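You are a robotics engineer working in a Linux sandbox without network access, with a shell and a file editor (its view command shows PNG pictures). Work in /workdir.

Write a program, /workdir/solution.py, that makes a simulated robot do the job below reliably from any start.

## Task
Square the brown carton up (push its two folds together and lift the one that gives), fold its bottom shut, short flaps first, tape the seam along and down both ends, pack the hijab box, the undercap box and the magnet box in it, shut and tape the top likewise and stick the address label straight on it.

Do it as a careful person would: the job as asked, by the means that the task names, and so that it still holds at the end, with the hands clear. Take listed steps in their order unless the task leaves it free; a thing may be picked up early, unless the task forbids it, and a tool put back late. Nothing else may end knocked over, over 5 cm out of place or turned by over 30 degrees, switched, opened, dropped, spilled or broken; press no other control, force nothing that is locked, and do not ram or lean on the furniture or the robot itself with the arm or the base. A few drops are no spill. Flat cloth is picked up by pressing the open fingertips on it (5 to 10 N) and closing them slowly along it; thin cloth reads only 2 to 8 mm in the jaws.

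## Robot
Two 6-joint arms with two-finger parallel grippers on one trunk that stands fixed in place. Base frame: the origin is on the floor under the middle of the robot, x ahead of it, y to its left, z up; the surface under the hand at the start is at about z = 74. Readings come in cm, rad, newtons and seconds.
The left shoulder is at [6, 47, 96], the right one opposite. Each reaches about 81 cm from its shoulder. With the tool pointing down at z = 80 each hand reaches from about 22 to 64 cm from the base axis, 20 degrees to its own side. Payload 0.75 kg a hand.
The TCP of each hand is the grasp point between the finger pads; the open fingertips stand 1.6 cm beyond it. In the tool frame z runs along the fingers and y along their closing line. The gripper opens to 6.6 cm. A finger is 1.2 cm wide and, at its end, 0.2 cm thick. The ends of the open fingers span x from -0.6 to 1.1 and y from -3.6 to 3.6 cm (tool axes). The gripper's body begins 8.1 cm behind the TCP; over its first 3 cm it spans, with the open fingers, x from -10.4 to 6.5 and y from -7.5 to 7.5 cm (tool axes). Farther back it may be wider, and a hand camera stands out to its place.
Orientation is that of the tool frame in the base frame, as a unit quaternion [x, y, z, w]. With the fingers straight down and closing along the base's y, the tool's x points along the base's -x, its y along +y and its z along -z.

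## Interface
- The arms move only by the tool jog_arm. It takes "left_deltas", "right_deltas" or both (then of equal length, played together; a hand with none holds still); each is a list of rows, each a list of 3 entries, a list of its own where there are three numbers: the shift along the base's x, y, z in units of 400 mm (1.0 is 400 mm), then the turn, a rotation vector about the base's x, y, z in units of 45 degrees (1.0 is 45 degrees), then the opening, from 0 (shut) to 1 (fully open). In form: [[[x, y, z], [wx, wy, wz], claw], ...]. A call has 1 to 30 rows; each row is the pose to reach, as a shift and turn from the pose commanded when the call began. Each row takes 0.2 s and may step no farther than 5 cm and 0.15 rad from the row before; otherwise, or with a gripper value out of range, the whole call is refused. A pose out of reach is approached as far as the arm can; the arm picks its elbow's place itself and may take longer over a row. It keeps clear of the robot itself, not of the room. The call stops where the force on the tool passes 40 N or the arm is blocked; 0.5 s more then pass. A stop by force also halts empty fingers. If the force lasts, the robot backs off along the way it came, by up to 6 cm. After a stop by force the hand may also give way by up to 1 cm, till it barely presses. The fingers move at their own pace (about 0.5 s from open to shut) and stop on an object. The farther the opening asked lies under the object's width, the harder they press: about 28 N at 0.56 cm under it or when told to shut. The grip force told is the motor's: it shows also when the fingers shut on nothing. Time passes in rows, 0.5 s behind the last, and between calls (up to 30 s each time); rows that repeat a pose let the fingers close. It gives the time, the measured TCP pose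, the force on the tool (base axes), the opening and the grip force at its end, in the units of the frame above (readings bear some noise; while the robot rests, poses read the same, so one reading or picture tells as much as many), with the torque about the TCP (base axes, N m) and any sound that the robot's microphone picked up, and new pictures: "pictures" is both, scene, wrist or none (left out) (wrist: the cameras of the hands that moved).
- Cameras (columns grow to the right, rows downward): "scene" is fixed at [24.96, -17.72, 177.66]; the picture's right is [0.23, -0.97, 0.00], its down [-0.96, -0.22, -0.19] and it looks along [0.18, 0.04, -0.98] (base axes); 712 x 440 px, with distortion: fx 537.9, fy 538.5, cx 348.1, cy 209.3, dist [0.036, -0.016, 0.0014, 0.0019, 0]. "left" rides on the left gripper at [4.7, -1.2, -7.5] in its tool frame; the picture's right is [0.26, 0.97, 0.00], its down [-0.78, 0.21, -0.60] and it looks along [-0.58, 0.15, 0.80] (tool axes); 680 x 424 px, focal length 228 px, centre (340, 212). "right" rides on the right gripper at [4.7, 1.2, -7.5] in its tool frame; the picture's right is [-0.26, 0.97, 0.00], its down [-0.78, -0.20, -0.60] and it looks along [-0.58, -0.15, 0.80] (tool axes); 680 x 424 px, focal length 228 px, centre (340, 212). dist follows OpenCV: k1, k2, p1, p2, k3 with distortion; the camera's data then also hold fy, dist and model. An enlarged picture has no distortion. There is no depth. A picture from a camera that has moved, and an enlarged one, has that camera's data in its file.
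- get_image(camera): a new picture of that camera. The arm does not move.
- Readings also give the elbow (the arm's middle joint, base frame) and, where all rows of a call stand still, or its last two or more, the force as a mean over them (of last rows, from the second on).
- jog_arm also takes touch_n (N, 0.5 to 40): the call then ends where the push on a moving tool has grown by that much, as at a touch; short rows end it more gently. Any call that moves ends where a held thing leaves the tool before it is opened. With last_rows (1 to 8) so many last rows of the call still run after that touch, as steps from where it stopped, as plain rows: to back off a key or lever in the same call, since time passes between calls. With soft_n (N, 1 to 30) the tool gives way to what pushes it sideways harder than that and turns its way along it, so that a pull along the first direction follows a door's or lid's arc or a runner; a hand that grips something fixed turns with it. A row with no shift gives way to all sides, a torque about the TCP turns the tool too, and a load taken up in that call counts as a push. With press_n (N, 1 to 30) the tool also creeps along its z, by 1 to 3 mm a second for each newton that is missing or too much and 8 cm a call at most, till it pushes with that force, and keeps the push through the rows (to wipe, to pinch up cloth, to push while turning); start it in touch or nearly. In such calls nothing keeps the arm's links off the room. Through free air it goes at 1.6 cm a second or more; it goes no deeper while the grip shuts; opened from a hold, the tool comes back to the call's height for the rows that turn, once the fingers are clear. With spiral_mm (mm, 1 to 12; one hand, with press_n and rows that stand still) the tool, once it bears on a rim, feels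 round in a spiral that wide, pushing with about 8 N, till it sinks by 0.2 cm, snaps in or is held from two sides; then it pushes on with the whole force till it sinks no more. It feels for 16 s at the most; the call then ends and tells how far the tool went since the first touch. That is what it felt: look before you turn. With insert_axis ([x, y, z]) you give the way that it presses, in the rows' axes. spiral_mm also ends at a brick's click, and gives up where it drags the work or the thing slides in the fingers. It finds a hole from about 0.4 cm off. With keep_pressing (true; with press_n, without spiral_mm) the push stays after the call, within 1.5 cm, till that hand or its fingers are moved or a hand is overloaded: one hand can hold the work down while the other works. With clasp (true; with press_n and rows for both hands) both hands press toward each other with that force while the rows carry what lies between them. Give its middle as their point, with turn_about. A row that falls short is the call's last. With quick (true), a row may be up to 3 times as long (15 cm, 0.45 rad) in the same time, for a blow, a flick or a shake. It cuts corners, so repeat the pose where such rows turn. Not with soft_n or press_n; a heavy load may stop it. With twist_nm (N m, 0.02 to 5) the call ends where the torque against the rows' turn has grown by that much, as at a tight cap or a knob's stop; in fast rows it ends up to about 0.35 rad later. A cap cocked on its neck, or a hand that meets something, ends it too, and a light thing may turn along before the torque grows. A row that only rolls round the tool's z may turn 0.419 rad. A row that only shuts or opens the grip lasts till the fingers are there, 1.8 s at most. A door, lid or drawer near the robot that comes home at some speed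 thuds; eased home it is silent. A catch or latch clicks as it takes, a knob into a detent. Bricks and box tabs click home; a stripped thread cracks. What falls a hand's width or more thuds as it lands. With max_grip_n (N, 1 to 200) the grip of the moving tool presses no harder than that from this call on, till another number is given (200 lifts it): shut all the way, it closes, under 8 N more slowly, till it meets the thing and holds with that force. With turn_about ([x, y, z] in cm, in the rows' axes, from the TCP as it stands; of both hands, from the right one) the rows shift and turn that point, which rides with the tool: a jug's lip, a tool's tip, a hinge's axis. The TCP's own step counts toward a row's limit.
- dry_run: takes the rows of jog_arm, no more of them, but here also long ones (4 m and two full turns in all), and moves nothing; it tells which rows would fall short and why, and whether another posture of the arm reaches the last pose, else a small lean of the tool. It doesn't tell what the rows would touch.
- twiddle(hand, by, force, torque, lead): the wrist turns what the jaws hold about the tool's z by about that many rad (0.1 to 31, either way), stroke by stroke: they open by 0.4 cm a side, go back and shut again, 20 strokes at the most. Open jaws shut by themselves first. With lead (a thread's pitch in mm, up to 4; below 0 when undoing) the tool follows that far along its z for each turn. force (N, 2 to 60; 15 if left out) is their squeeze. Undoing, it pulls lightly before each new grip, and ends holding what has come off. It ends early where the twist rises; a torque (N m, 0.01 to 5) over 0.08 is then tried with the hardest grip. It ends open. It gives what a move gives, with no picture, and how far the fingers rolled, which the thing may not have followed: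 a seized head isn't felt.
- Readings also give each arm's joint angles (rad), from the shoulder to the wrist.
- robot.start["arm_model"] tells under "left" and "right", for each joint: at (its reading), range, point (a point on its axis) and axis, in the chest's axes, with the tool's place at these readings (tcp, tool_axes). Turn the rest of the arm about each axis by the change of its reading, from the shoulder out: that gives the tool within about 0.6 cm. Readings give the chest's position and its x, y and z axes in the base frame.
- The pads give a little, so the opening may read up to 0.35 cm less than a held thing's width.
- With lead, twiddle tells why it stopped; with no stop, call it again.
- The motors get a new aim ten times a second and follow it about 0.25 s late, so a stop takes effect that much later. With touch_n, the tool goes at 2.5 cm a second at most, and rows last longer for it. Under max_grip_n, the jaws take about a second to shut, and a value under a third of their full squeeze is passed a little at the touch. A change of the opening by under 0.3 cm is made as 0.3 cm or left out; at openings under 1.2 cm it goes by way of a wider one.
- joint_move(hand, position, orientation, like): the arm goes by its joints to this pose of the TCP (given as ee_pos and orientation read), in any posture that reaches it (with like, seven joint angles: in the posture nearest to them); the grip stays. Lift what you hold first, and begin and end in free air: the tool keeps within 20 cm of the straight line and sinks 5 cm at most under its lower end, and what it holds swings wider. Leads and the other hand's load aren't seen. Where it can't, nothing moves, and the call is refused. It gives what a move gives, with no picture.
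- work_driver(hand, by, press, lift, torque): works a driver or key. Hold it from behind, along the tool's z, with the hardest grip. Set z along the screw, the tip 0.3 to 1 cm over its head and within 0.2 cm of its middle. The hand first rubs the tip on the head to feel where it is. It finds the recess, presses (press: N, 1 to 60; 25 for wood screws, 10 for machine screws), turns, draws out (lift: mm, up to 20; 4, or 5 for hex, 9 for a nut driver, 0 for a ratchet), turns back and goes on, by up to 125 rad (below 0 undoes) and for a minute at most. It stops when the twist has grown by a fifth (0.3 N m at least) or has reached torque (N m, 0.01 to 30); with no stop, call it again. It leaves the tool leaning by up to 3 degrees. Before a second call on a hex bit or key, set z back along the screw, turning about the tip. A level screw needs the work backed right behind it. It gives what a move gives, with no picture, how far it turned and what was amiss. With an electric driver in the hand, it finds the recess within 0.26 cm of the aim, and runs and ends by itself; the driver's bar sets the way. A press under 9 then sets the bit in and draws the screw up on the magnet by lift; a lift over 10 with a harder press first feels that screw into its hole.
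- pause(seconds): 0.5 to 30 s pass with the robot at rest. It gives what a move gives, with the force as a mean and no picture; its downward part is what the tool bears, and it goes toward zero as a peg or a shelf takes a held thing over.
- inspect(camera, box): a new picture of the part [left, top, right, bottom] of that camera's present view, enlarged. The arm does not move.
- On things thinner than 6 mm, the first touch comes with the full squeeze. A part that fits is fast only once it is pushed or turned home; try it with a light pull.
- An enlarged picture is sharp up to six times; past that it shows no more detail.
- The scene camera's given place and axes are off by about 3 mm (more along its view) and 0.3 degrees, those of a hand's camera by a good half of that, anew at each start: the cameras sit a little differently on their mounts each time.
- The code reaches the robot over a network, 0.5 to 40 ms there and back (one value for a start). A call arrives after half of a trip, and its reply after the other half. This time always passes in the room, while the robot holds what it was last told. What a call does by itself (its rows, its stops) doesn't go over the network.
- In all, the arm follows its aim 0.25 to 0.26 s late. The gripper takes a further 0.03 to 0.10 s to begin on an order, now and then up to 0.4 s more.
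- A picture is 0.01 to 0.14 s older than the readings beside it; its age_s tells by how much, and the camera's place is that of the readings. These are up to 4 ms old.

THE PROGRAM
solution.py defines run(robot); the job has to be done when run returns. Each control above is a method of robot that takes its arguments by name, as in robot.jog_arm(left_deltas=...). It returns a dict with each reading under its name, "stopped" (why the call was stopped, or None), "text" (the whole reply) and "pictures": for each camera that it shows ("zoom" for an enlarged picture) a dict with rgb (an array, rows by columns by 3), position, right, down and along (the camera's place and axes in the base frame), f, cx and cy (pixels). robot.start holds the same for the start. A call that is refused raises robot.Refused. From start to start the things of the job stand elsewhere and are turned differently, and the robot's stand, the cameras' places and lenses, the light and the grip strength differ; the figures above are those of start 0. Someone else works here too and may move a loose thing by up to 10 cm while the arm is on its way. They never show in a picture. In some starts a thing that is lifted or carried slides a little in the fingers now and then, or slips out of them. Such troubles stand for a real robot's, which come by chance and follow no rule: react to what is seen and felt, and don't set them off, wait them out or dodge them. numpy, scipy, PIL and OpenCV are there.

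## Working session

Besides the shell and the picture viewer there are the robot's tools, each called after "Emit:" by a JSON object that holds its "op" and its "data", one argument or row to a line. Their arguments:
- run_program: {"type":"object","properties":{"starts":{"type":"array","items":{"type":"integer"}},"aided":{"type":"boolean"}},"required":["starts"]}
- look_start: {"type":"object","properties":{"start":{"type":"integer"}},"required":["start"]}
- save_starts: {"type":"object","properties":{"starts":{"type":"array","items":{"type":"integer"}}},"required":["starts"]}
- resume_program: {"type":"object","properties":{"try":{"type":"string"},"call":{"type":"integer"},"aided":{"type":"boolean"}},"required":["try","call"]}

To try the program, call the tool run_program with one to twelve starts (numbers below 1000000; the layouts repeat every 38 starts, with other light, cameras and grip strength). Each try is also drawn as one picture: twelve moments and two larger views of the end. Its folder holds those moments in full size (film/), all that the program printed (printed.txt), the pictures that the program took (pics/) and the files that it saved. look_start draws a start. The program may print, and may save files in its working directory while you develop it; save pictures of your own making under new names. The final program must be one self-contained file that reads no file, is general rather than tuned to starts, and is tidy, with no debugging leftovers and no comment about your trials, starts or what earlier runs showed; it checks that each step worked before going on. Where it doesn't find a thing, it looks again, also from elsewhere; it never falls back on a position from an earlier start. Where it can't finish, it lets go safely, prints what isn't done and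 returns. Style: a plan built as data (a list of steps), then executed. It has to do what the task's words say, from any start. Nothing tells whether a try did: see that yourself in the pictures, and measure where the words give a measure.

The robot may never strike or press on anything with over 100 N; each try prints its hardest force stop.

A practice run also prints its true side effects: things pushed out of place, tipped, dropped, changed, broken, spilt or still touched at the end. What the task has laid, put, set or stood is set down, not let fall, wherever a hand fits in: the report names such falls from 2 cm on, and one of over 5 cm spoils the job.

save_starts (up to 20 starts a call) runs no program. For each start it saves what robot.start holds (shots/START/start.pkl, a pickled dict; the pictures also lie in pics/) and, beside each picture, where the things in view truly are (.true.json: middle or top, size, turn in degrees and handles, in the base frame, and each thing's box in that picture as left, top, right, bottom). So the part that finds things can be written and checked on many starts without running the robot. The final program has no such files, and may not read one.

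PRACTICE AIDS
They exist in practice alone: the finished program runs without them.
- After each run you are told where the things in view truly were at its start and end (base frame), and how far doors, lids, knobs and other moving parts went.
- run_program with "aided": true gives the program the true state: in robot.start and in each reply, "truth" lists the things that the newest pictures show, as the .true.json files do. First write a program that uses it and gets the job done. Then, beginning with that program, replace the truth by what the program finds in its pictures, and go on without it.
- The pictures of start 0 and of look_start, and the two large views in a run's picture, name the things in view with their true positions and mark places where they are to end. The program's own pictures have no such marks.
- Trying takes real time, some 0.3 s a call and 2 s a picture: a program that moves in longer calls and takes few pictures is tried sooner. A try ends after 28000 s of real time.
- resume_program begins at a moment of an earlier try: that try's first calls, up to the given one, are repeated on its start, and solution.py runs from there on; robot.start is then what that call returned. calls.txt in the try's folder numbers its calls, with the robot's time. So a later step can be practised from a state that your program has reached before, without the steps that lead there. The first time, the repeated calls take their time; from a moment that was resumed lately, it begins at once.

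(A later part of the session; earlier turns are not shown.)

Emit:
{"op": "run_program", "data": {
  "starts": [3,5,7,8],
  "aided": true
}}

```text
start 3: the program ran to its end; ended at 1008 s after 537 calls; force stops 0; side effects: none; picture: runs/139_start3/film.png
truly, at the start (base frame, cm): brown carton middle [44.0, -15.5, 74.2], turned -90.0 degrees; hijab box middle [32.8, 5.4, 75.9], turned -3.0 degrees; brown carton inside top [39.5, -15.5, 81.8], turned -90.0 degrees; undercap box middle [52.5, 1.5, 75.7], turned -29.0 degrees; magnet box middle [30.3, 22.7, 75.3], turned 153.0 degrees; address label middle [56.0, 14.0, 81.5], turned -90.0 degrees; brown carton left bottom flap middle [35.5, -12.0, 74.8], turned to 0.0 degrees (shut 90.0, open 0.0); brown carton front bottom flap middle [35.1, -15.5, 74.2], turned to 0.0 degrees (shut 90.0, open 0.0); brown carton left wall middle [44.0, -12.0, 74.8], turned to 2.0 degrees (shut 90.0, open 0.0); brown carton back bottom flap middle [35.1, -30.5, 75.1], turned to 0.0 degrees (shut 90.0, open 0.0); rung bracket middle [32.5, 30.5, 76.1], turned -94.0 degrees; rung bracket middle [38.3, 30.5, 76.1], turned -90.0 degrees; brown carton back wall middle [44.0, -30.5, 75.1], turned to 178.0 degrees (shut 90.0, open 0.0); rung bracket middle [44.1, 30.5, 76.1], turned -86.0 degrees; label feeder middle [58.6, 14.0, 77.7], turned -90.0 degrees; brown carton left top flap middle [52.5, -12.0, 74.8], turned to 0.0 degrees (shut 90.0, open 0.0)
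truly, at the end (base frame, cm): brown carton middle [41.2, 1.0, 79.2], turned -42.0 degrees; hijab box middle [36.5, -4.2, 76.3], turned 47.0 degrees; undercap box middle [36.6, -4.6, 79.9], turned -135.0 degrees; magnet box middle [36.3, -4.2, 82.9], turned 46.0 degrees; address label middle [56.0, 14.0, 81.5], turned -90.0 degrees; rung bracket middle [32.5, 30.5, 76.1], turned -94.0 degrees; rung bracket middle [38.3, 30.5, 76.1], turned -90.0 degrees; rung bracket middle [44.1, 30.5, 76.1], turned -86.0 degrees; rung middle [46.5, 35.7, 75.9], turned 0.0 degrees; rung middle [46.5, 40.5, 75.9], turned 0.0 degrees; rung middle [46.5, 45.3, 75.9], turned 0.0 degrees; red tape gun middle [47.8, -57.0, 76.9], turned 14.0 degrees; rung rest middle [46.5, 40.5, 75.0], turned -90.0 degrees; rung bracket middle [49.9, 30.5, 76.1], turned -94.0 degrees; rung bracket middle [55.7, 30.5, 76.1], turned -90.0 degrees; brown carton left top flap middle [30.8, 0.2, 83.9], turned to 90.3 degrees (shut 90.0, open 0.0)
truly, parts that move: brown carton left bottom flap turns from 90 (shut) to 0 (open) degrees: 0 at the start, 0 to 151.7 on the way, 89.7 at the end; brown carton front bottom flap turns from 90 (shut) to 0 (open) degrees: 0 at the start, -1.5 to 90.5 on the way, 90 at the end; brown carton left wall turns from 90 (shut) to 0 (open) degrees: 2 at the start, 2 to 135.1 on the way, 87.8 at the end; brown carton back bottom flap turns from 90 (shut) to 0 (open) degrees: 0 at the start, -1.5 to 90.5 on the way, 89.9 at the end; brown carton back wall turns from 90 (shut) to 0 (open) degrees: 178 at the start, 45 to 178 on the way, 92.2 at the end; brown carton left top flap turns from 90 (shut) to 0 (open) degrees: 0 at the start, 0 to 150.1 on the way, 90.3 at the end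; brown carton back top flap turns from 90 (shut) to 0 (open) degrees: 0 at the start, -76.5 to 90.1 on the way, 52.8 at the end; brown carton front top flap turns from 90 (shut) to 0 (open) degrees: 0 at the start, -73.7 to 90.1 on the way, 52.7 at the end
Trying to tape the top: the hands do not get hold of the carton.
Trying to tape the top: the hands do not get hold of the carton.
Trying to tape the top: the hands do not get hold of the carton.
Trying to tape the top: the hands do not get hold of the carton.
UNDONE tape the top

start 5: the program ran to its end; ended at 551 s after 296 calls; force stops 0; side effects: none; picture: runs/139_start5/film.png
truly, at the start (base frame, cm): hijab box middle [34.0, 11.6, 75.9], turned -94.0 degrees; brown carton inside top [51.8, -10.2, 81.8], turned -141.0 degrees; undercap box middle [34.0, 25.9, 75.7], turned -97.0 degrees; magnet box middle [54.8, 19.0, 75.3], turned 121.0 degrees; address label middle [66.2, 14.8, 81.5], turned -83.0 degrees; brown carton back wall middle [43.1, -23.1, 75.1], turned to 178.0 degrees (shut 90.0, open 0.0); brown carton back bottom flap middle [37.4, -16.2, 75.1], turned to 0.0 degrees (shut 90.0, open 0.0); brown carton right bottom flap middle [35.0, -18.7, 74.4], turned to -0.0 degrees (shut 90.0, open 0.0); brown carton back top flap middle [48.7, -30.0, 75.1], turned to 0.0 degrees (shut 90.0, open 0.0); brown carton front bottom flap middle [49.0, -6.7, 74.2], turned to 0.0 degrees (shut 90.0, open 0.0); rung bracket middle [37.5, 35.5, 76.1], turned -94.0 degrees; brown carton left wall middle [57.4, -11.4, 74.8], turned to 2.0 degrees (shut 90.0, open 0.0); brown carton left bottom flap middle [52.0, -4.8, 74.8], turned to 0.0 degrees (shut 90.0, open 0.0); rung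 bracket middle [43.3, 35.5, 76.1], turned -90.0 degrees; brown carton front top flap middle [60.3, -20.5, 74.2], turned to 0.0 degrees (shut 90.0, open 0.0); brown carton left top flap middle [62.8, -18.0, 74.8], turned to 0.0 degrees (shut 90.0, open 0.0)
truly, at the end (base frame, cm): brown carton middle [42.1, -7.1, 74.2], turned -91.0 degrees; hijab box middle [56.2, 29.2, 75.9], turned 163.0 degrees; undercap box middle [34.0, 25.9, 75.7], turned -97.0 degrees; magnet box middle [54.8, 19.0, 75.3], turned 121.0 degrees; address label middle [66.2, 14.8, 81.5], turned -83.0 degrees; rung bracket middle [37.5, 35.5, 76.1], turned -94.0 degrees; rung bracket middle [43.3, 35.5, 76.1], turned -90.0 degrees; rung bracket middle [49.1, 35.5, 76.1], turned -86.0 degrees; rung middle [51.5, 40.7, 75.9], turned 0.0 degrees; rung middle [51.5, 45.5, 75.9], turned 0.0 degrees; rung bracket middle [54.9, 35.5, 76.1], turned -94.0 degrees; rung rest middle [51.5, 45.5, 75.0], turned -90.0 degrees; brown carton right bottom flap middle [33.3, -19.0, 81.8], turned to -0.0 degrees (shut 90.0, open 0.0); rung middle [51.5, 50.3, 75.9], turned 0.0 degrees; brown carton left bottom flap middle [33.9, 3.3, 81.8], turned to 1.3 degrees (shut 90.0, open 0.0); brown carton right wall middle [41.8, -19.2, 81.8], turned to 83.3 degrees (shut 90.0, open 0.0)
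truly, parts that move: brown carton back wall turns from 90 (shut) to 0 (open) degrees: 178 at the start, 45 to 178 on the way, 96.7 at the end; brown carton back bottom flap turns from 90 (shut) to 0 (open) degrees: 0 at the start, 0 to 0 on the way, 0 at the end; brown carton right bottom flap turns from 90 (shut) to 0 (open) degrees: -0 at the start, -0 to -0 on the way, -0 at the end; brown carton back top flap turns from 90 (shut) to 0 (open) degrees: 0 at the start, 0 to 0 on the way, 0 at the end; brown carton front bottom flap turns from 90 (shut) to 0 (open) degrees: 0 at the start, 0 to 0.1 on the way, 0.1 at the end; brown carton left wall turns from 90 (shut) to 0 (open) degrees: 2 at the start, 2 to 135 on the way, 83.3 at the end; brown carton left bottom flap turns from 90 (shut) to 0 (open) degrees: 0 at the start, 0 to 1.3 on the way, 1.3 at the end; brown carton front top flap turns from 90 (shut) to 0 (open) degrees: 0 at the start, 0 to 0.6 on the way, 0.6 at the end
Trying to square the carton up: the flat carton does not slide into place.
Trying to square the carton up: the arm stopped (a pose was out of reach).
Trying to square the carton up: the arm stopped (a pose was out of reach).
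Trying to stand the carton bottom up: the hands do not get hold of the carton.
Trying to stand the carton bottom up: the hands do not get hold of the carton.
Trying to stand the carton bottom up: the hands do not get hold of the carton.
Trying to stand the carton bottom up: the hands do not get hold of the carton.
UNDONE stand the carton bottom up

start 7: the program ran to its end; ended at 1336 s after 742 calls; force stops 0; side effects: none; picture: runs/139_start7/film.png
truly, at the start (base frame, cm): brown carton middle [36.4, -12.8, 74.2], turned -75.0 degrees; hijab box middle [46.8, 6.5, 75.9], turned 2.0 degrees; brown carton inside top [32.1, -13.9, 81.8], turned -75.0 degrees; undercap box middle [31.0, 15.3, 75.7], turned -136.0 degrees; magnet box middle [43.4, 21.4, 75.3], turned -15.0 degrees; address label middle [58.7, 20.7, 81.5], turned -55.0 degrees; brown carton back wall middle [40.2, -27.3, 75.1], turned to 178.0 degrees (shut 90.0, open 0.0); brown carton left wall middle [35.5, -9.4, 74.8], turned to 2.0 degrees (shut 90.0, open 0.0); brown carton front bottom flap middle [27.8, -15.0, 74.2], turned to 0.0 degrees (shut 90.0, open 0.0); brown carton front top flap middle [45.0, -10.5, 74.2], turned to 0.0 degrees (shut 90.0, open 0.0); brown carton back bottom flap middle [31.6, -29.5, 75.1], turned to 0.0 degrees (shut 90.0, open 0.0); brown carton left bottom flap middle [27.3, -11.5, 74.8], turned to 0.0 degrees (shut 90.0, open 0.0); brown carton back top flap middle [48.8, -25.0, 75.1], turned to 0.0 degrees (shut 90.0, open 0.0); brown carton left top flap middle [43.7, -7.2, 74.8], turned to 0.0 degrees (shut 90.0, open 0.0); rung bracket middle [32.5, 35.5, 76.1], turned -94.0 degrees; rung bracket middle [38.3, 35.5, 76.1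], turned -90.0 degrees
truly, at the end (base frame, cm): brown carton middle [43.0, -9.7, 79.2], turned -45.0 degrees; address label middle [39.6, -13.2, 84.5], turned -135.0 degrees; rung bracket middle [38.3, 35.5, 76.1], turned -90.0 degrees; brown carton back top flap middle [35.0, -18.0, 84.3], turned to 90.1 degrees (shut 90.0, open 0.0); rung bracket middle [44.1, 35.5, 76.1], turned -86.0 degrees; brown carton right top flap middle [42.8, -20.4, 83.9], turned to 89.8 degrees (shut 90.0, open 0.0); rung middle [46.5, 40.7, 75.9], turned 0.0 degrees; brown carton back wall middle [32.3, -20.7, 79.2], turned to 91.0 degrees (shut 90.0, open 0.0); rung middle [46.5, 45.5, 75.9], turned 0.0 degrees; brown carton right wall middle [45.6, -23.1, 79.2], turned to 89.0 degrees (shut 90.0, open 0.0); rung bracket middle [49.9, 35.5, 76.1], turned -94.0 degrees; rung rest middle [46.5, 45.5, 75.0], turned -90.0 degrees; rung middle [46.5, 50.3, 75.9], turned 0.0 degrees; red tape gun middle [50.2, -49.9, 76.9], turned 12.0 degrees; brown carton front top flap middle [40.3, -12.4, 84.3], turned to 90.1 degrees (shut 90.0, open 0.0); brown carton left top flap middle [32.5, -9.9, 83.9], turned to 89.8 degrees (shut 90.0, open 0.0)
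truly, parts that move: brown carton back wall turns from 90 (shut) to 0 (open) degrees: 178 at the start, 45 to 178 on the way, 91 at the end; brown carton left wall turns from 90 (shut) to 0 (open) degrees: 2 at the start, 2 to 135 on the way, 89 at the end; brown carton front bottom flap turns from 90 (shut) to 0 (open) degrees: 0 at the start, -1.5 to 90.3 on the way, 90 at the end; brown carton front top flap turns from 90 (shut) to 0 (open) degrees: 0 at the start, -71.3 to 90.3 on the way, 90.1 at the end; brown carton back bottom flap turns from 90 (shut) to 0 (open) degrees: 0 at the start, -1.5 to 90.4 on the way, 90 at the end; brown carton left bottom flap turns from 90 (shut) to 0 (open) degrees: 0 at the start, 0 to 151.9 on the way, 89.7 at the end; brown carton back top flap turns from 90 (shut) to 0 (open) degrees: 0 at the start, -70.6 to 90.2 on the way, 90.1 at the end; brown carton left top flap turns from 90 (shut) to 0 (open) degrees: 0 at the start, 0 to 149 on the way, 89.8 at the end
Trying to tape the bottom: the tape gun is caught on the carton.
ALL DONE

start 8: the program ran to its end; ended at 1277 s after 686 calls; force stops 0; side effects: none; picture: runs/139_start8/film.png
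truly, at the start (base frame, cm): brown carton middle [45.7, -12.1, 74.2], turned -109.0 degrees; hijab box middle [36.2, 6.3, 75.9], turned 5.0 degrees; brown carton inside top [41.5, -10.6, 81.8], turned -109.0 degrees; undercap box middle [42.3, 20.5, 75.7], turned 155.0 degrees; magnet box middle [31.2, 25.1, 75.3], turned -58.0 degrees; address label middle [57.9, 20.6, 81.5], turned -95.0 degrees; brown carton left bottom flap middle [38.8, -6.0, 74.8], turned to 0.0 degrees (shut 90.0, open 0.0); brown carton front bottom flap middle [37.3, -9.2, 74.2], turned to 0.0 degrees (shut 90.0, open 0.0); brown carton left wall middle [46.9, -8.8, 74.8], turned to 2.0 degrees (shut 90.0, open 0.0); brown carton back bottom flap middle [32.4, -23.3, 75.1], turned to 0.0 degrees (shut 90.0, open 0.0); brown carton back wall middle [40.8, -26.2, 75.1], turned to 178.0 degrees (shut 90.0, open 0.0); rung bracket middle [38.3, 35.5, 76.1], turned -90.0 degrees; brown carton left top flap middle [54.9, -11.5, 74.8], turned to 0.0 degrees (shut 90.0, open 0.0); rung bracket middle [32.5, 35.5, 76.1], turned -94.0 degrees; brown carton front top flap middle [54.1, -15.0, 74.2], turned to 0.0 degrees (shut 90.0, open 0.0); rung bracket middle [44.1, 35.5, 76.1], turned -86.0 degrees
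truly, at the end (base frame, cm): brown carton middle [42.7, -10.3, 79.2], turned -47.0 degrees; address label middle [39.4, -14.2, 84.5], turned -136.0 degrees; rung bracket middle [32.5, 35.5, 76.1], turned -94.0 degrees; rung bracket middle [38.3, 35.5, 76.1], turned -90.0 degrees; rung bracket middle [44.1, 35.5, 76.1], turned -86.0 degrees; rung middle [46.5, 40.7, 75.9], turned 0.0 degrees; rung middle [46.5, 45.5, 75.9], turned 0.0 degrees; rung bracket middle [49.9, 35.5, 76.1], turned -94.0 degrees; rung rest middle [46.5, 45.5, 75.0], turned -90.0 degrees; rung middle [46.5, 50.3, 75.9], turned 0.0 degrees; rung bracket middle [55.7, 35.5, 76.1], turned -90.0 degrees
truly, parts that move: brown carton left bottom flap turns from 90 (shut) to 0 (open) degrees: 0 at the start, 0 to 153.8 on the way, 89.7 at the end; brown carton front bottom flap turns from 90 (shut) to 0 (open) degrees: 0 at the start, -1.5 to 90.4 on the way, 90 at the end; brown carton left wall turns from 90 (shut) to 0 (open) degrees: 2 at the start, 2 to 135 on the way, 87.6 at the end; brown carton back bottom flap turns from 90 (shut) to 0 (open) degrees: 0 at the start, -1.4 to 90.5 on the way, 90 at the end; brown carton back wall turns from 90 (shut) to 0 (open) degrees: 178 at the start, 45 to 178 on the way, 92.4 at the end; brown carton left top flap turns from 90 (shut) to 0 (open) degrees: 0 at the start, 0 to 152.3 on the way, 92 at the end; brown carton front top flap turns from 90 (shut) to 0 (open) degrees: 0 at the start, -74.8 to 90.4 on the way, 90.1 at the end; brown carton back top flap turns from 90 (shut) to 0 (open) degrees: 0 at the start, -74.1 to 90.3 on the way, 90.2 at the end
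Trying to turn the carton over: the hands do not get hold of the carton.
Trying to fold the long top flaps: the hands do not get hold of the carton.
Trying to fold the long top flaps: the hands do not get hold of the carton.
Trying to fold the long top flaps: the hands do not get hold of the carton.
ALL DONE
```

```bash
cd /workdir; ./sm 139 190; grep -h "sight\|grip [0-9]" runs/139*/log.txt | cut -c1-120
```

```text
139_start3: 166 lines; END ['tape the top'] 1008.1 08:57:54
 [6 218] !! call 289 heard: rip, snap
 [10 347] !! call 357 stopped in row 4 (left hand): the held thing left the tool 
 [14 446] !! call 453 stopped in row 3 (right hand): the held thing left the tool 
 [16 481] XX call 492 Trouble(the hands do not get hold of the carton) move_carton:1639 < shift_carton:1680 < tape_seam:2133
 [16 481] XX call 506 Trouble(the hands do not get hold of the carton) move_carton:1639 < shift_carton:1680 < tape_seam:2133
 [16 481] XX call 520 Trouble(the hands do not get hold of the carton) move_carton:1639 < shift_carton:1680 < tape_seam:2133
 [16 481] XX call 534 Trouble(the hands do not get hold of the carton) move_carton:1639 < shift_carton:1680 < tape_seam:2133
139_start5: 61 lines; END ['stand the carton bottom up'] 551.2 08:52:28
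 [2 91] XX call 148 Trouble(the flat carton does not slide into place) slide_flat_carton:1530 < square_up:1603
 [2 91] !! call 153 right hand out of reach, approached as far as the arm can: row 4 (row 4: the arm would meet the robots body; short by 0.5 cm and 0.0 rad)
 [2 91] !! call 154 right hand out of reach, approached as far as the arm can: row 1 (row 1: the arm would meet the robots body; short by 1.7 cm and 0.035 rad)
 [2 91] XX call 154 Trouble(the arm stopped (a pose was out of reach)) move:436 < slide_flat_carton:1522 < square_up:1603
 [2 91] !! call 178 right hand out of reach, approached as far as the arm can: row 6 (row 6: the arm would meet the robots body; short by 0.3 cm and 0.017 rad)
 [2 91] !! call 179 right hand out of reach, approached as far as the arm can: row 1 (row 1: the arm would meet the robots body; short by 2.1 cm and 0.052 rad)
 [2 91] XX call 179 Trouble(the arm stopped (a pose was out of reach)) move:436 < slide_flat_carton:1522 < square_up:1603
 [2 91] !! call 187 right hand out of reach, approached as far as the arm can: row 7 (row 7: the arm would meet the robots body; short by 0.3 cm and 0.017 rad)
 [3 224] XX call 237 Trouble(the hands do not get hold of the carton) move_carton:1639 < carry_carton:1647 < stand_bottom_up:1665
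 [3 224] XX call 255 Trouble(the hands do not get hold of the carton) move_carton:1639 < carry_carton:1647 < stand_bottom_up:1665
 [3 224] XX call 273 Trouble(the hands do not get hold of the carton) move_carton:1639 < carry_carton:1647 < stand_bottom_up:1665
 [3 224] XX call 291 Trouble(the hands do not get hold of the carton) move_carton:1639 < carry_carton:1647 < stand_bottom_up:1665
139_start7: 305 lines; END [] 1336.3 09:01:58
 [4 190] !! call 197 stopped in row 4 (left hand): the held thing left the tool 
 [6 222] XX call 299 Trouble(the tape gun is caught on the carton) press:2023 < run_tape:2082 < tape_seam:2135
 [10 449] !! call 462 stopped in row 6 (right hand): the held thing left the tool 
 [14 555] !! call 562 stopped in row 5 (left hand): the held thing left the tool 
 [16 589] !! call 631 heard: snap, rip
139_start8: 232 lines; END [] 1277.3 09:00:44
 [4 158] !! call 165 stopped in row 3 (right hand): the held thing left the tool 
 [9 291] XX call 305 Trouble(the hands do not get hold of the carton) move_carton:1639 < carry_carton:1647 < shift_carton:1683 < turn_over:1694
 [10 338] !! call 349 stopped in row 1 (left hand): the held thing left the tool 
 [14 442] !! call 450 stopped in row 3 (right hand): the held thing left the tool 
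 [15 456] XX call 467 Trouble(the hands do not get hold of the carton) move_carton:1639 < shift_carton:1680 < fold_long_flaps:1795
 [15 456] XX call 481 Trouble(the hands do not get hold of the carton) move_carton:1639 < shift_carton:1680 < fold_long_flaps:1795
 [15 456] XX call 495 Trouble(the hands do not get hold of the carton) move_carton:1639 < shift_carton:1680 < fold_long_flaps:1795
 [16 535] !! call 576 heard: snap, rip
 [16 535] !! call 600 heard: rip, snap
   grip 5.4 2.65
   grip 29.7 2.18
   sight score 0.85 [-0.7, -0.6, 0.0] 5.4
   sight was [15.4, -0.2, 1.0] now [14.7, -0.8, 1.0] TRUE ([15.3, -0.2, 0.2], -32, 0)
   grip 9.7 2.21
   grip 0.0 5.89
   grip 9.4 2.28
   grip 19.8 2.19
   sight score 0.83 [-0.9, -0.1, 0.0] 2.4
   sight was [15.6, 0.2, 1.0] now [14.7, 0.1, 1.0] TRUE ([15.9, -0.4, 0.3], -32, 2)
   grip 10.0 2.19
   grip 0.1 5.9
   grip 10.3 2.3
   grip 19.9 2.19
   sight score 0.79 [-0.8, -0.1, 0.0] 1.1
   sight was [15.3, 0.2, 1.1] now [14.4, 0.1, 1.1] TRUE ([15.1, -0.1, 0.6], -33, 2)
   grip 9.8 2.19
   grip 0.1 5.88
   grip 10.0 2.3
   grip 19.9 2.19
   sight score 0.8 [-0.8, -0.1, 0.0] 1.7
   sight was [15.4, 0.4, 1.2] now [14.6, 0.3, 1.2] TRUE ([15.3, 0.7, 0.6], -31, 1)
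   grip 9.6 2.21
   grip 0.0 5.9
   grip 6.7 2.3
   grip 32.5 2.18
   sight score 0.85 [1.0, -0.2, 0.0] -6.7
   sight was [15.6, 0.1, 1.1] now [16.5, -0.1, 1.1] TRUE ([15.9, 0.2, 0.5], -31, 2)
   grip 10.4 2.18
   grip 0.1 5.89
   grip 4.1 2.3
   grip 32.4 2.18
   sight score 0.86 [1.0, -0.3, 0.0] -6.7
   sight was [15.6, 0.4, 1.2] now [16.6, 0.1, 1.2] TRUE ([15.9, 1.2, 0.6], -31, 0)
   grip 10.0 2.18
   grip 0.1 5.89
```

```bash
cd /workdir; wc -l src/*.py; cat src/50_carton.py
```

```text
   119 src/10_geometry.py
   471 src/20_arms.py
   259 src/30_sight.py
   173 src/35_things.py
   294 src/40_job.py
   488 src/50_carton.py
   326 src/60_tape.py
   150 src/70_parking.py
   179 src/75_boxes.py
   126 src/80_label.py
    78 src/90_plan.py
  2663 total
# --------------------------------------------------------------------------------------------
# Making up the carton
# --------------------------------------------------------------------------------------------

SQUARE_ANGLES = range(60, 121, 3)
MOVABLE = ['carton'] + [box.name for box in BOXES]
FOLD_GRIP = 0.6
OUTER_FINGER, INNER_FINGER = (vec(0, side * FOLD_GRIP * OPENING / 2, TIP) for side in (-1, 1))


def each_side(job, pose):
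    """A waypoint for both hands: pose is given 1 for the left hand and -1 for the right."""
    return {job.left: pose(1), job.right: pose(-1)}


def lifted(waypoint, height):
    return {arm: moved(pose, height * Z) for arm, pose in waypoint.items()}


def note_carton(job, place, height):
    job.carton = place
    half = SIDE - FLAP * sin_cos(min(job.flaps.near, job.flaps.far, 0))[0] if job.rim else TUBE
    job.room.blocks['carton'] = Block(place, 2 * END, 2 * half, height)


def find_lying_carton(job):
    place, angle = job.find('squared carton', lambda view: fit_lying_carton(
        view, job.carton, 8, SQUARE_ANGLES), job.carton.at(up=8), 19)
    note_carton(job, place.shifted(WIDTH / 2 * sin_cos(angle)[1]), WIDTH + 0.5)
    return angle


def find_carton(job, expected=None):
    """Finds the standing carton and how its flaps stand."""
    def fit(view):
        fits = (fit_standing_carton(view, job.rim, job.carton, expected or job.flaps, reach) for reach in (11, 22))
        return next(filter(None, fits), None)

    place, job.flaps = job.find('carton', fit, job.carton.at(up=job.rim - 3), 18)
    note_carton(job, place, job.rim + FLAP * max(sin_cos(angle)[1] for angle in job.flaps[:4]))


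def confirm_carton(job):
    """Makes sure that nobody has moved the squared carton while the hands were on their way."""
    faces = standing_carton(job.rim, job.flaps) if job.rim else lying_carton(90)
    edges = Edges(job.look()).without_robot()
    seen, score = edges.fit(faces, job.carton, 10, 20)
    here = edges.fit(faces, job.carton, 0.8, 2)[1]
    log('   confirm', rnd(job.carton.local(seen.at())), round(seen.yaw - job.carton.yaw), round(score, 2), round(here, 2))
    if not seen.near(job.carton, 1.5, 4) and score > 1.15 * here:
        raise Trouble('the carton is no longer where it was')


def squaring_poses(job, place):
    """The left fingers as a stop at one fold, and the outer right finger behind the other."""
    lifter = lean(-place.u, 20, 90)
    behind = place.at(LENGTH / 2 + WIDTH + 1.2, -1)
    return {job.left: tip_at(place.at(-LENGTH / 2 - 1, -1), lean(place.u, 36, -90), 0),
            job.right: Pose(behind - lifter @ OUTER_FINGER, lifter, FOLD_GRIP)}


# Where both hands hold the carton's ends: how high and how far across, how far they are rolled
# about its length, and how far each is tilted about the line through its fingertips.
# The fingertips bear the carton's weight only at tilts up to about 15 degrees.
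Hold = namedtuple('Hold', 'up across roll tilts')
LYING_HOLD, STOOD_UP_HOLD = Hold(10.2, -2, 0, (10, 10)), Hold(TUBE + 2, 2.5, 90, (8, -8))
FLIP_HOLD, FLIPPED_HOLD = Hold(11, 0, 188, (-11, -11)), Hold(6.85, 0, 8, (11, 11))
SHIFTING_HOLD = Hold(14.5, 0, 90, (13, -13))


def clasp(job, place, hold, gap=0.0, squeeze=0.0):
    """Both hands with their fingertips on the carton's ends."""
    def pose(side):
        way = side * place.u
        R = turn(-place.u, hold.roll) @ lean(way, 90 - hold.tilts[side < 0])
        return tip_at(place.at(0, hold.across, hold.up) - (END + 0.05 + gap) * way, R, 0.6, squeeze * way)

    return each_side(job, pose)


def cradle(job, place, gap=0.0, squeeze=0.0):
    """Both hands with their open fingers astride two opposite corners of the upright carton."""
    def pose(side):
        way, corner = side * unit(place.u - place.n), place.at(-side * END, side * SIDE, 7)
        return tip_at(corner + (1.9 - gap) * way, lean(way, 50), 0.7, squeeze * unit(place.at(up=7) - corner))

    return each_side(job, pose)


def flat_points(place):
    along = (-LENGTH / 2, LENGTH / 2 + WIDTH)
    return place.world(grid(along, (-TUBE, TUBE), 1, 1.5).reshape(-1, 3))


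def hands_points(waypoints):
    return np.vstack([outer_points(pose) for waypoint in waypoints for pose in waypoint.values()])


def squaring_points(job, place):
    """The low points that the carton and the hands take up while it is squared and picked up."""
    hands = [squaring_poses(job, place)] + [clasp(job, place, LYING_HOLD, gap) for gap in (0, 2)]
    leaning = np.vstack([grid((-LENGTH / 2 - up,) * 2, (-TUBE, TUBE), up, 1.5)[0] for up in range(9)])
    return np.vstack([flat_points(place), hands_points(hands), place.world(leaning)])


def squaring_place(job):
    places = [Place(max(40.0, job.room.edge + 9), y, -90) for y in range(-17, -5)]
    return max(places, key=lambda place: (
        min(2.0, job.room.clearance(squaring_points(job, place), MOVABLE)),
        -abs(place.y - min(job.carton.y, -13))))


def floor_points(place):
    return place.world(grid((-END - 1.5, END + 1.5), (-SIDE - 1.5, SIDE + 1.5), 1, 1.5).reshape(-1, 3))


def bottom_up_place(upright):
    """The place for work on the bottom that goes with a place for work on the upright carton."""
    return Place(upright.x, min(upright.y, -6), -52)


def working_place(job):
    return job.standing if job.rim == UPRIGHT else bottom_up_place(job.standing)


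def standing_points(job, place):
    """The low points that the standing carton takes up, and the hands that shift it."""
    return np.vstack([floor_points(place), floor_points(bottom_up_place(place)),
                      floor_points(taping_place(job)),
                      hands_points([cradle(job, place, 2)])])


def flipping_points(job, place):
    """The low points that the carton and the hands take up while it is turned over."""
    hands = [clasp(job, place, hold, gap) for hold in (FLIP_HOLD, FLIPPED_HOLD) for gap in (0, 2)]
    return np.vstack([floor_points(place), hands_points(hands)])


def roomiest(job, places, points, enough):
    """Those of the places whose points keep that clear of the fixed things, or come nearest to it."""
    room = [min(enough, job.room.clearance(points(job, place), MOVABLE)) for place in places]
    return [place for place, clearance in zip(places, room) if clearance > max(room) - 0.3]


def standing_places(job):
    """Places where both arms can work on the upright carton, the best first."""
    return roomiest(job, [Place(max(x, job.room.edge + 7), y, yaw)
                          for x, y, yaw in ((37, -4, -49), (37, -6, -50), (36, -8, -51))], standing_points, 0)


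def flipping_places(job):
    """Places where both arms can turn the carton over and then shift it, the best first."""
    places = [Place(max(x, job.room.edge + 8), y, -73)
              for x, y in ((41, -10), (39, -13), (37, -16), (42, -7), (42, -4))]
    return roomiest(job, [place for place in places if slack('left', cradle(job, place)[job.left]) > 4],
                    flipping_points, 1.5)


def sliding_poses(job, place, up=1.1, push=0):
    """Both hands with their fingertips on the flat carton, near its two ends."""
    return {job.left: tip_at(place.at(-6, -3.5, up), lean(heading(-80), 36, -90), 0, -push * Z),
            job.right: tip_at(place.at(17, 3, up), lean(heading(75), 15), 0, -push * Z)}


def next_slide(job, start, goal):
    """The hands' poses for a slide, and its end. The right hand alone brings it within reach."""
    def both_reach(place):
        pose = sliding_poses(job, place)[job.left]
        return slack('left', pose) > 5.5 and job.room.clearance(outer_points(pose), MOVABLE) > 1

    def right_only(place, up=1.1, push=0):
        return {job.right: sliding_poses(job, place.shifted(WIDTH / 2 - 17, -3), up, push)[job.right]}

    if both_reach(start):
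        return partial(sliding_poses, job), goal
    ways = [start.toward(goal, share)._replace(yaw=start.yaw) for share in np.linspace(0, 1, 9)]
    first = next((index for index, place in enumerate(ways) if both_reach(place)), 8)
    return right_only, ways[min(first + 1, 8)]


def aimed_off(aim, goal, reached):
    """Where to aim next for a goal, after aiming like this has brought a thing that far."""
    return Place(*(aim + np.clip(np.subtract(goal, reached), (-1, -1, -5), (1, 1, 5))))


def slide_flat_carton(job):
    """Slides the flat carton under the fingertips to where both hands can work on it."""
    body, goal, aim = job.body, job.squaring, job.squaring
    find_flat_carton(job)
    for _ in range(7):
        start = job.carton
        if start.near(goal, 1.5, 5):
            return
        hands, end = next_slide(job, start, aim)
        body.travel([hands(start, 5), hands(end)])
        body.settle(*hands(start))
        seen = fit_flat_carton(job.look(), start, 2, 5)
        stayed = seen and seen.near(start, 1.2, 3)
        if stayed:
            body.move([hands(start), hands(start, push=6)], speed=1)
            body.move([hands(start.toward(end, share), push=6) for share in np.linspace(0.2, 1, 5)],
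                      speed=1, spin=0.05)
            body.move([hands(end), hands(end, 8)], speed=2)
        find_flat_carton(job)
        if stayed and end is aim:
            aim = aimed_off(aim, goal, job.carton)
    if not job.carton.near(goal, 2.5, 7):
        raise Trouble('the flat carton does not slide into place')


def on_arc(hinge, u, angle, radius=WIDTH):
    sin, cos = sin_cos(angle)
    return hinge + radius * (cos * u + sin * Z)


def raise_fold(job, finger_height):
    """Pushes the two folds together and lifts the right one until the carton is square.

    Gives the hinge that the fold turns about, or None if the carton stayed flat.
    """
    body, left, right, u = job.body, job.left, job.right, job.carton.u
    down = squaring_poses(job, job.carton)
    body.travel([lifted(down, 7), down])
    body.move([lifted(down, 1.5)])
    body.settle(left, right)
    seen = fit_flat_carton(job.look(), job.carton, 2, 5)
    if not seen or not seen.near(job.carton, 0.7, 2.5):
        body.move([lifted(down, 8)])
        return None
    right.point = OUTER_FINGER
    body.move([lifted(down, 0.9)], speed=0.6)
    body.touch_down(body.arms, 1.75, 0.25)
    body.move([{left: Pose(left.pose.p - 0.3 * Z), right: Pose(right.pose.p + finger_height * Z)}],
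              speed=0.7)
    for _ in range(3):
        body.shift(right, -0.65 * u)
        body.level(right)
    body.shift(right, -1.8 * u, speed=0.7)
    hinge = right.place() - WIDTH * u - 0.52 * Z

    def arc(angle, inward, ahead=0.5):
        return right.at(on_arc(hinge, u, angle, WIDTH - inward) - ahead * u, down[right].R)

    body.go(right, arc(14, 1.8, 0), arc(14, 0, 4), speed=0.6)
    body.go(right, arc(25, 2.8), arc(40, 2.2), arc(55, 1.6), speed=1.2)
    seen = fit_lying_carton(job.zoom(job.carton.at(4, 0, 6), 22), job.carton, 2, range(2, 80, 4))
    if seen and seen[1] > 30:
        body.go(right, arc(65, 1.4), arc(75, 1.3), arc(86, 1.3), speed=1.2)
        return hinge
    body.go(right, arc(40, 1), arc(20, 0), arc(10, -1), arc(10, -3), speed=1.2)
    body.move([lifted(down, 8)], speed=2)
    right.empty()
    return None


def bend_past_square(job, hinge):
    """Rolls the right hand out of the fold onto the top wall, and leans the carton over with it."""
    body, left, right, place = job.body, job.left, job.right, job.carton
    fold, stop, u = right.place(), left.goal.p, place.u
    angle = math.degrees(math.acos((fold - hinge) @ u / WIDTH))
    body.go(right, right.at(fold, turn(place.n, 6) @ lean(place.n, 0), push=-4 * u - 6 * Z), spin=0.06)
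    right.point = INNER_FINGER
    hinge = fold - FOLD_GRIP * OPENING * u + 0.3 * Z - on_arc(ZERO, u, angle)

    def on_top(angle, down, ahead=0.0):
        return right.at(on_arc(hinge, u, angle), turn(place.n, -10) @ lean(place.n, 18),
                        push=-ahead * u - down * Z)

    body.go(right, on_top(angle, 12, 4), spin=0.06)
    body.go(left, Pose(stop - 2 * u + Z), Pose(stop - 14 * u + 14 * Z))
    body.go(right, on_top(92, 12, 4), on_top(102, 11, 2.5), on_top(112, 9.5, 1), on_top(123, 8),
            on_top(135, 7), speed=1.2)
    body.wait(30)
    body.go(right, on_top(122, 5), on_top(110, 3), on_top(98, 2), on_top(92, 0), speed=1.2)
    body.shift(right, 6 * Z, speed=2)
    right.empty()


def square_up(job):
    for finger_height in (0.88, 0.8, 0.96, 0.88, 0.72, 1.04):
        slide_flat_carton(job)
        hinge = raise_fold(job, finger_height)
        if hinge is not None:
            break
    else:
        raise Trouble('the flat carton does not open')
    bend_past_square(job, hinge)
    note_carton(job, job.carton, WIDTH + 0.5)
    if abs(find_lying_carton(job) - 90) > 13:
        raise Trouble('the carton does not stay square')


def move_carton(job, stages, force):
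    """Squeezes the carton between both hands and takes it through the stages.

    Each stage gives the hands' poses for a gap to the carton or a squeeze on it.
    """
    body, first, last = job.body, stages[0], stages[-1]
    spread = job.rim and min(job.flaps.near, job.flaps.far) < -15
    approach = [lifted(first(9), 12), first(9), first(2)] if spread else [lifted(first(4), 16), first(2)]
    retreat = [last(9), lifted(last(9), 12)] if spread else [lifted(last(3.5), 2), lifted(last(4.5), 16)]
    way = first(0, 1)[job.left].push
    body.travel(approach + [stage() for stage in stages])
    confirm_carton(job)
    body.move(approach[1:])
    body.settle(job.left, job.right)
    body.move([first()], speed=1)
    squeeze = force
    for _ in range(4):
        body.move([first(0, squeeze)], speed=1)
        missing = force - (job.right.force() - job.left.force()) @ way / 2
        squeeze = float(np.clip(squeeze + 1.1 * missing, 0, force + 6))
        if abs(missing) < 1:
            break
    else:
        body.move(approach[::-1], speed=2)
        raise Trouble('the hands do not get hold of the carton')
    body.move([stage(0, squeeze) for stage in stages[:-1]], speed=2)
    body.move([last(0, squeeze), last(), last(2)], speed=1)
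    body.move(retreat, speed=3, may_stop=True)


def carry_carton(job, stages, force):
    """Carries the carton by its ends through places, each with its hold."""
    move_carton(job, [partial(clasp, job, *stage) for stage in stages], force)


def raised(hold, height):
    return hold._replace(up=hold.up + height)


def stand_bottom_up(job):
    """Lifts the squared carton by its ends and stands it on its open top flaps."""
    job.rim = None
    find_lying_carton(job)
    start, goal = job.carton, working_place(job)
    over, high = goal._replace(yaw=start.yaw), raised(STOOD_UP_HOLD, 5.5)
    stages = [(start, LYING_HOLD), (start, LYING_HOLD._replace(up=high.up))]
    stages += [(over, Hold(high.up, 2.5 * roll / 45 - 2.5, roll, (10 - roll / 9,) * 2))
               for roll in range(0, 91, 10)]
    stages += [(over.toward(goal, share), high._replace(tilts=(8 * share, -8 * share)))
               for share in np.linspace(0.1, 1, 10)]
    carry_carton(job, stages + [(goal, raised(STOOD_UP_HOLD, up)) for up in (2, -0.2)], 5)
    job.rim, job.flaps = BOTTOM_UP, OPEN
    note_carton(job, goal, 2 * TUBE)
    find_carton(job)


def shift_carton(job, goal, distance=2.0, angle=3.5):
    """Brings the standing carton to a place, unless it is near enough."""
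    aim = goal
    find_carton(job)
    for _ in range(3):
        if job.carton.near(goal, distance, angle):
            return
        way = [job.carton.toward(aim, share) for share in np.linspace(0, 1, 7)]
        if job.rim == UPRIGHT:
            move_carton(job, [partial(cradle, job, place) for place in way], 4)
        else:
            stages = [(place, raised(SHIFTING_HOLD, 1.5)) for place in way]
            carry_carton(job, [(way[0], SHIFTING_HOLD), *stages, (aim, SHIFTING_HOLD)], 5)
        note_carton(job, aim, job.room.blocks['carton'].height)
        find_carton(job)
        aim = aimed_off(aim, goal, job.carton)
    if not job.carton.near(goal, distance + 1, angle + 3):
        raise Trouble('the carton does not come to its place')


def turn_over(job):
    """Lifts the carton by its ends and turns it from its top flaps onto its taped bottom."""
    job.rim, job.flaps, goal = BOTTOM_UP, SHUT, job.flipping
    shift_carton(job, goal)
    start = job.carton
    stages = [(start.toward(goal, share), Hold(18.5, 0, 188 - 180 * share, (-11 * sin_cos(180 * share)[1],) * 2))
              for share in np.linspace(0, 1, 19)]
    carry_carton(job, [(start, FLIP_HOLD)] + stages + [(goal, raised(FLIPPED_HOLD, up)) for up in (2, -0.4)], 7)
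    job.rim, job.flaps = UPRIGHT, OPEN
    note_carton(job, goal, UPRIGHT + FLAP)
    find_carton(job)


def fold_short_flaps(job, angle=152):
    """Folds both short flaps in and pinches each against its wall, so that they stay down."""
    shift_carton(job, working_place(job), 3, 6)
    body, place, hinge = job.body, job.carton, job.rim - 0.35

    def at(inward, up, push_in=0, push_down=0, grip=1.0):
        def pose(side):
            way = side * place.u
            return tip_at(place.at(0, 3, hinge + up) + (inward - END + 0.2) * way, lean(place.n, 20),
                          grip, push_in * way - push_down * Z)
        return each_side(job, pose)

    body.travel([at(-7, 10), at(1.4, -2.8)])
    confirm_carton(job)
    body.move([at(-7, 6)])
    body.settle(job.left, job.right)
    body.move([at(-4.5, 5.7), at(-3.4, 5.5, 2), at(-1, 4.5, 2, 2), at(1, 2.7, 1, 3),
               at(1.6, 0.5, 0, 3), at(1.4, -2.8, 0, 3)], speed=1.5)
    spans = {arm: min(OPENING, 0.55 + (TABLE + hinge + 0.4 - arm.place()[2])
                      * math.tan(math.radians(180 - angle))) for arm in body.arms}
    body.move([{arm: at(span / 2 - 0.2, -2.8, 0, 2, 1 + (span / OPENING - 1) * share)[arm]
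                for arm, span in spans.items()} for share in (0.3, 0.6, 1)], hold=4, may_stop=True)
    body.wait(10)
    body.move([at(1.2, -2.8)], hold=2, may_stop=True)
    body.move([at(1.2, 2), at(-5, 11)], speed=2)
    find_carton(job, SHORT_FOLDED)
    if min(job.flaps.left, job.flaps.right) < 60:
        raise Trouble('the short flaps do not stay down')


def on_long_flaps(job, angles, sense, gap=0.0, wide=0.0):
    """The shut fingers at the far flap (left hand) and the near one, and the ways in which they push.

    sense is 1 to fold the flaps in and -1 to spread them. wide takes the hands farther apart.
    """
    place = job.carton

    def pose(side):
        inward, (sin, cos) = -side * place.n, sin_cos(angles[int(side < 0)])
        along, way = sin * inward + cos * Z, sense * (cos * inward - sin * Z)
        swing, tilt, offset = (-30, 55 - 9 * max(sin, 0), 0.9 + 0.6 * sense) if side > 0 else (115, 35, 0)
        hinge = place.at(offset, 0, job.rim) - (SIDE - wide * min(sin, 0)) * inward
        tip = hinge + 5.6 * along - (gap + 0.15 + 0.45 * cos) * way
        return tip_at(tip, lean(heading(place.yaw + swing), tilt, -90 * side), 0, way)

    return each_side(job, pose)


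def pushing(waypoint, forces):
    return {arm: pose._replace(push=forces.get(arm, 0) * pose.push) for arm, pose in waypoint.items()}


def bend_long_flaps(job, first, last, rest):
    """Turns both long flaps at once, pushing as hard as it takes to keep up with them.

    The angles are those of the far flap and the near one. The hands leave them at the angles rest.
    Tells whether the flaps gave way.
    """
    body, sense, spans = job.body, np.sign(last - rest)[0], np.abs(last - first)

    def beside(angles, gap=0.0, wide=0.0):
        return pushing(on_long_flaps(job, angles, sense, gap, wide), {})

    entry = [lifted(beside(first, 3.5, 3), 6), beside(first, 3.5, 3), beside(first, 3.5)]
    body.travel(entry + [beside(first), beside(last)])
    confirm_carton(job)
    body.move(entry[1:])
    body.settle(job.left, job.right)
    body.move([beside(first, 0.3)], speed=1.5)
    forces = dict.fromkeys(body.arms, 4.5)
    for turned in np.linspace(12, spans.max(), 1 + int(spans.max() / 14)):
        waypoint = on_long_flaps(job, first + sense * np.minimum(turned, spans), sense)
        for _ in range(3):
            free = body.move([pushing(waypoint, forces)], speed=1.5, may_stop=True)
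            lags = {arm: (pose.p - arm.pose.p) @ pose.push for arm, pose in waypoint.items()}
            for arm, pose in waypoint.items():
                more = np.clip(0.7 * lags[arm] / arm.give(pose.push), -2.5, 2.5)
                forces[arm] = float(np.clip(forces[arm] + more, 0, 10))
            if max(lags.values()) < 0.7 or not free:
                break
        if sum(lags.values()) > 3 or not free:
            body.move(entry[::-1], speed=1.5)
            return False
    body.wait(10)
    leaving = [beside(angles) for angles in np.linspace(last, rest, 7)] + [lifted(beside(rest, 1), 6)]
    for arms in ([job.left], [job.right]) if sense > 0 else [body.arms]:
        body.move([{arm: waypoint[arm] for arm in arms} for waypoint in leaving], speed=1.5)
    return True


def fold_long_flaps(job):
    shift_carton(job, working_place(job), 3, 5)
    folded = bend_long_flaps(job, vec(job.flaps.far, job.flaps.near), vec(90, 90), vec(20, 20))
    find_carton(job, AJAR if folded else None)
    if not folded and max(job.flaps.near, job.flaps.far) < 15:
        fold_short_flaps(job)
    if not folded or min(job.flaps.near, job.flaps.far) < 30:
        raise Trouble('the long flaps do not fold down')


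def spread_long_flaps(job):
    """Bends the long flaps outward, so that the hand that packs fits between them."""
    shift_carton(job, job.standing)
    bend_long_flaps(job, np.minimum((job.flaps.far, job.flaps.near), 0), vec(-66, -74), vec(-10, -10))
    find_carton(job, Flaps(-SPREAD, 0, -SPREAD, 0))
    if max(job.flaps.near, job.flaps.far) > -20:
        raise Trouble('the long flaps do not stay spread')
```

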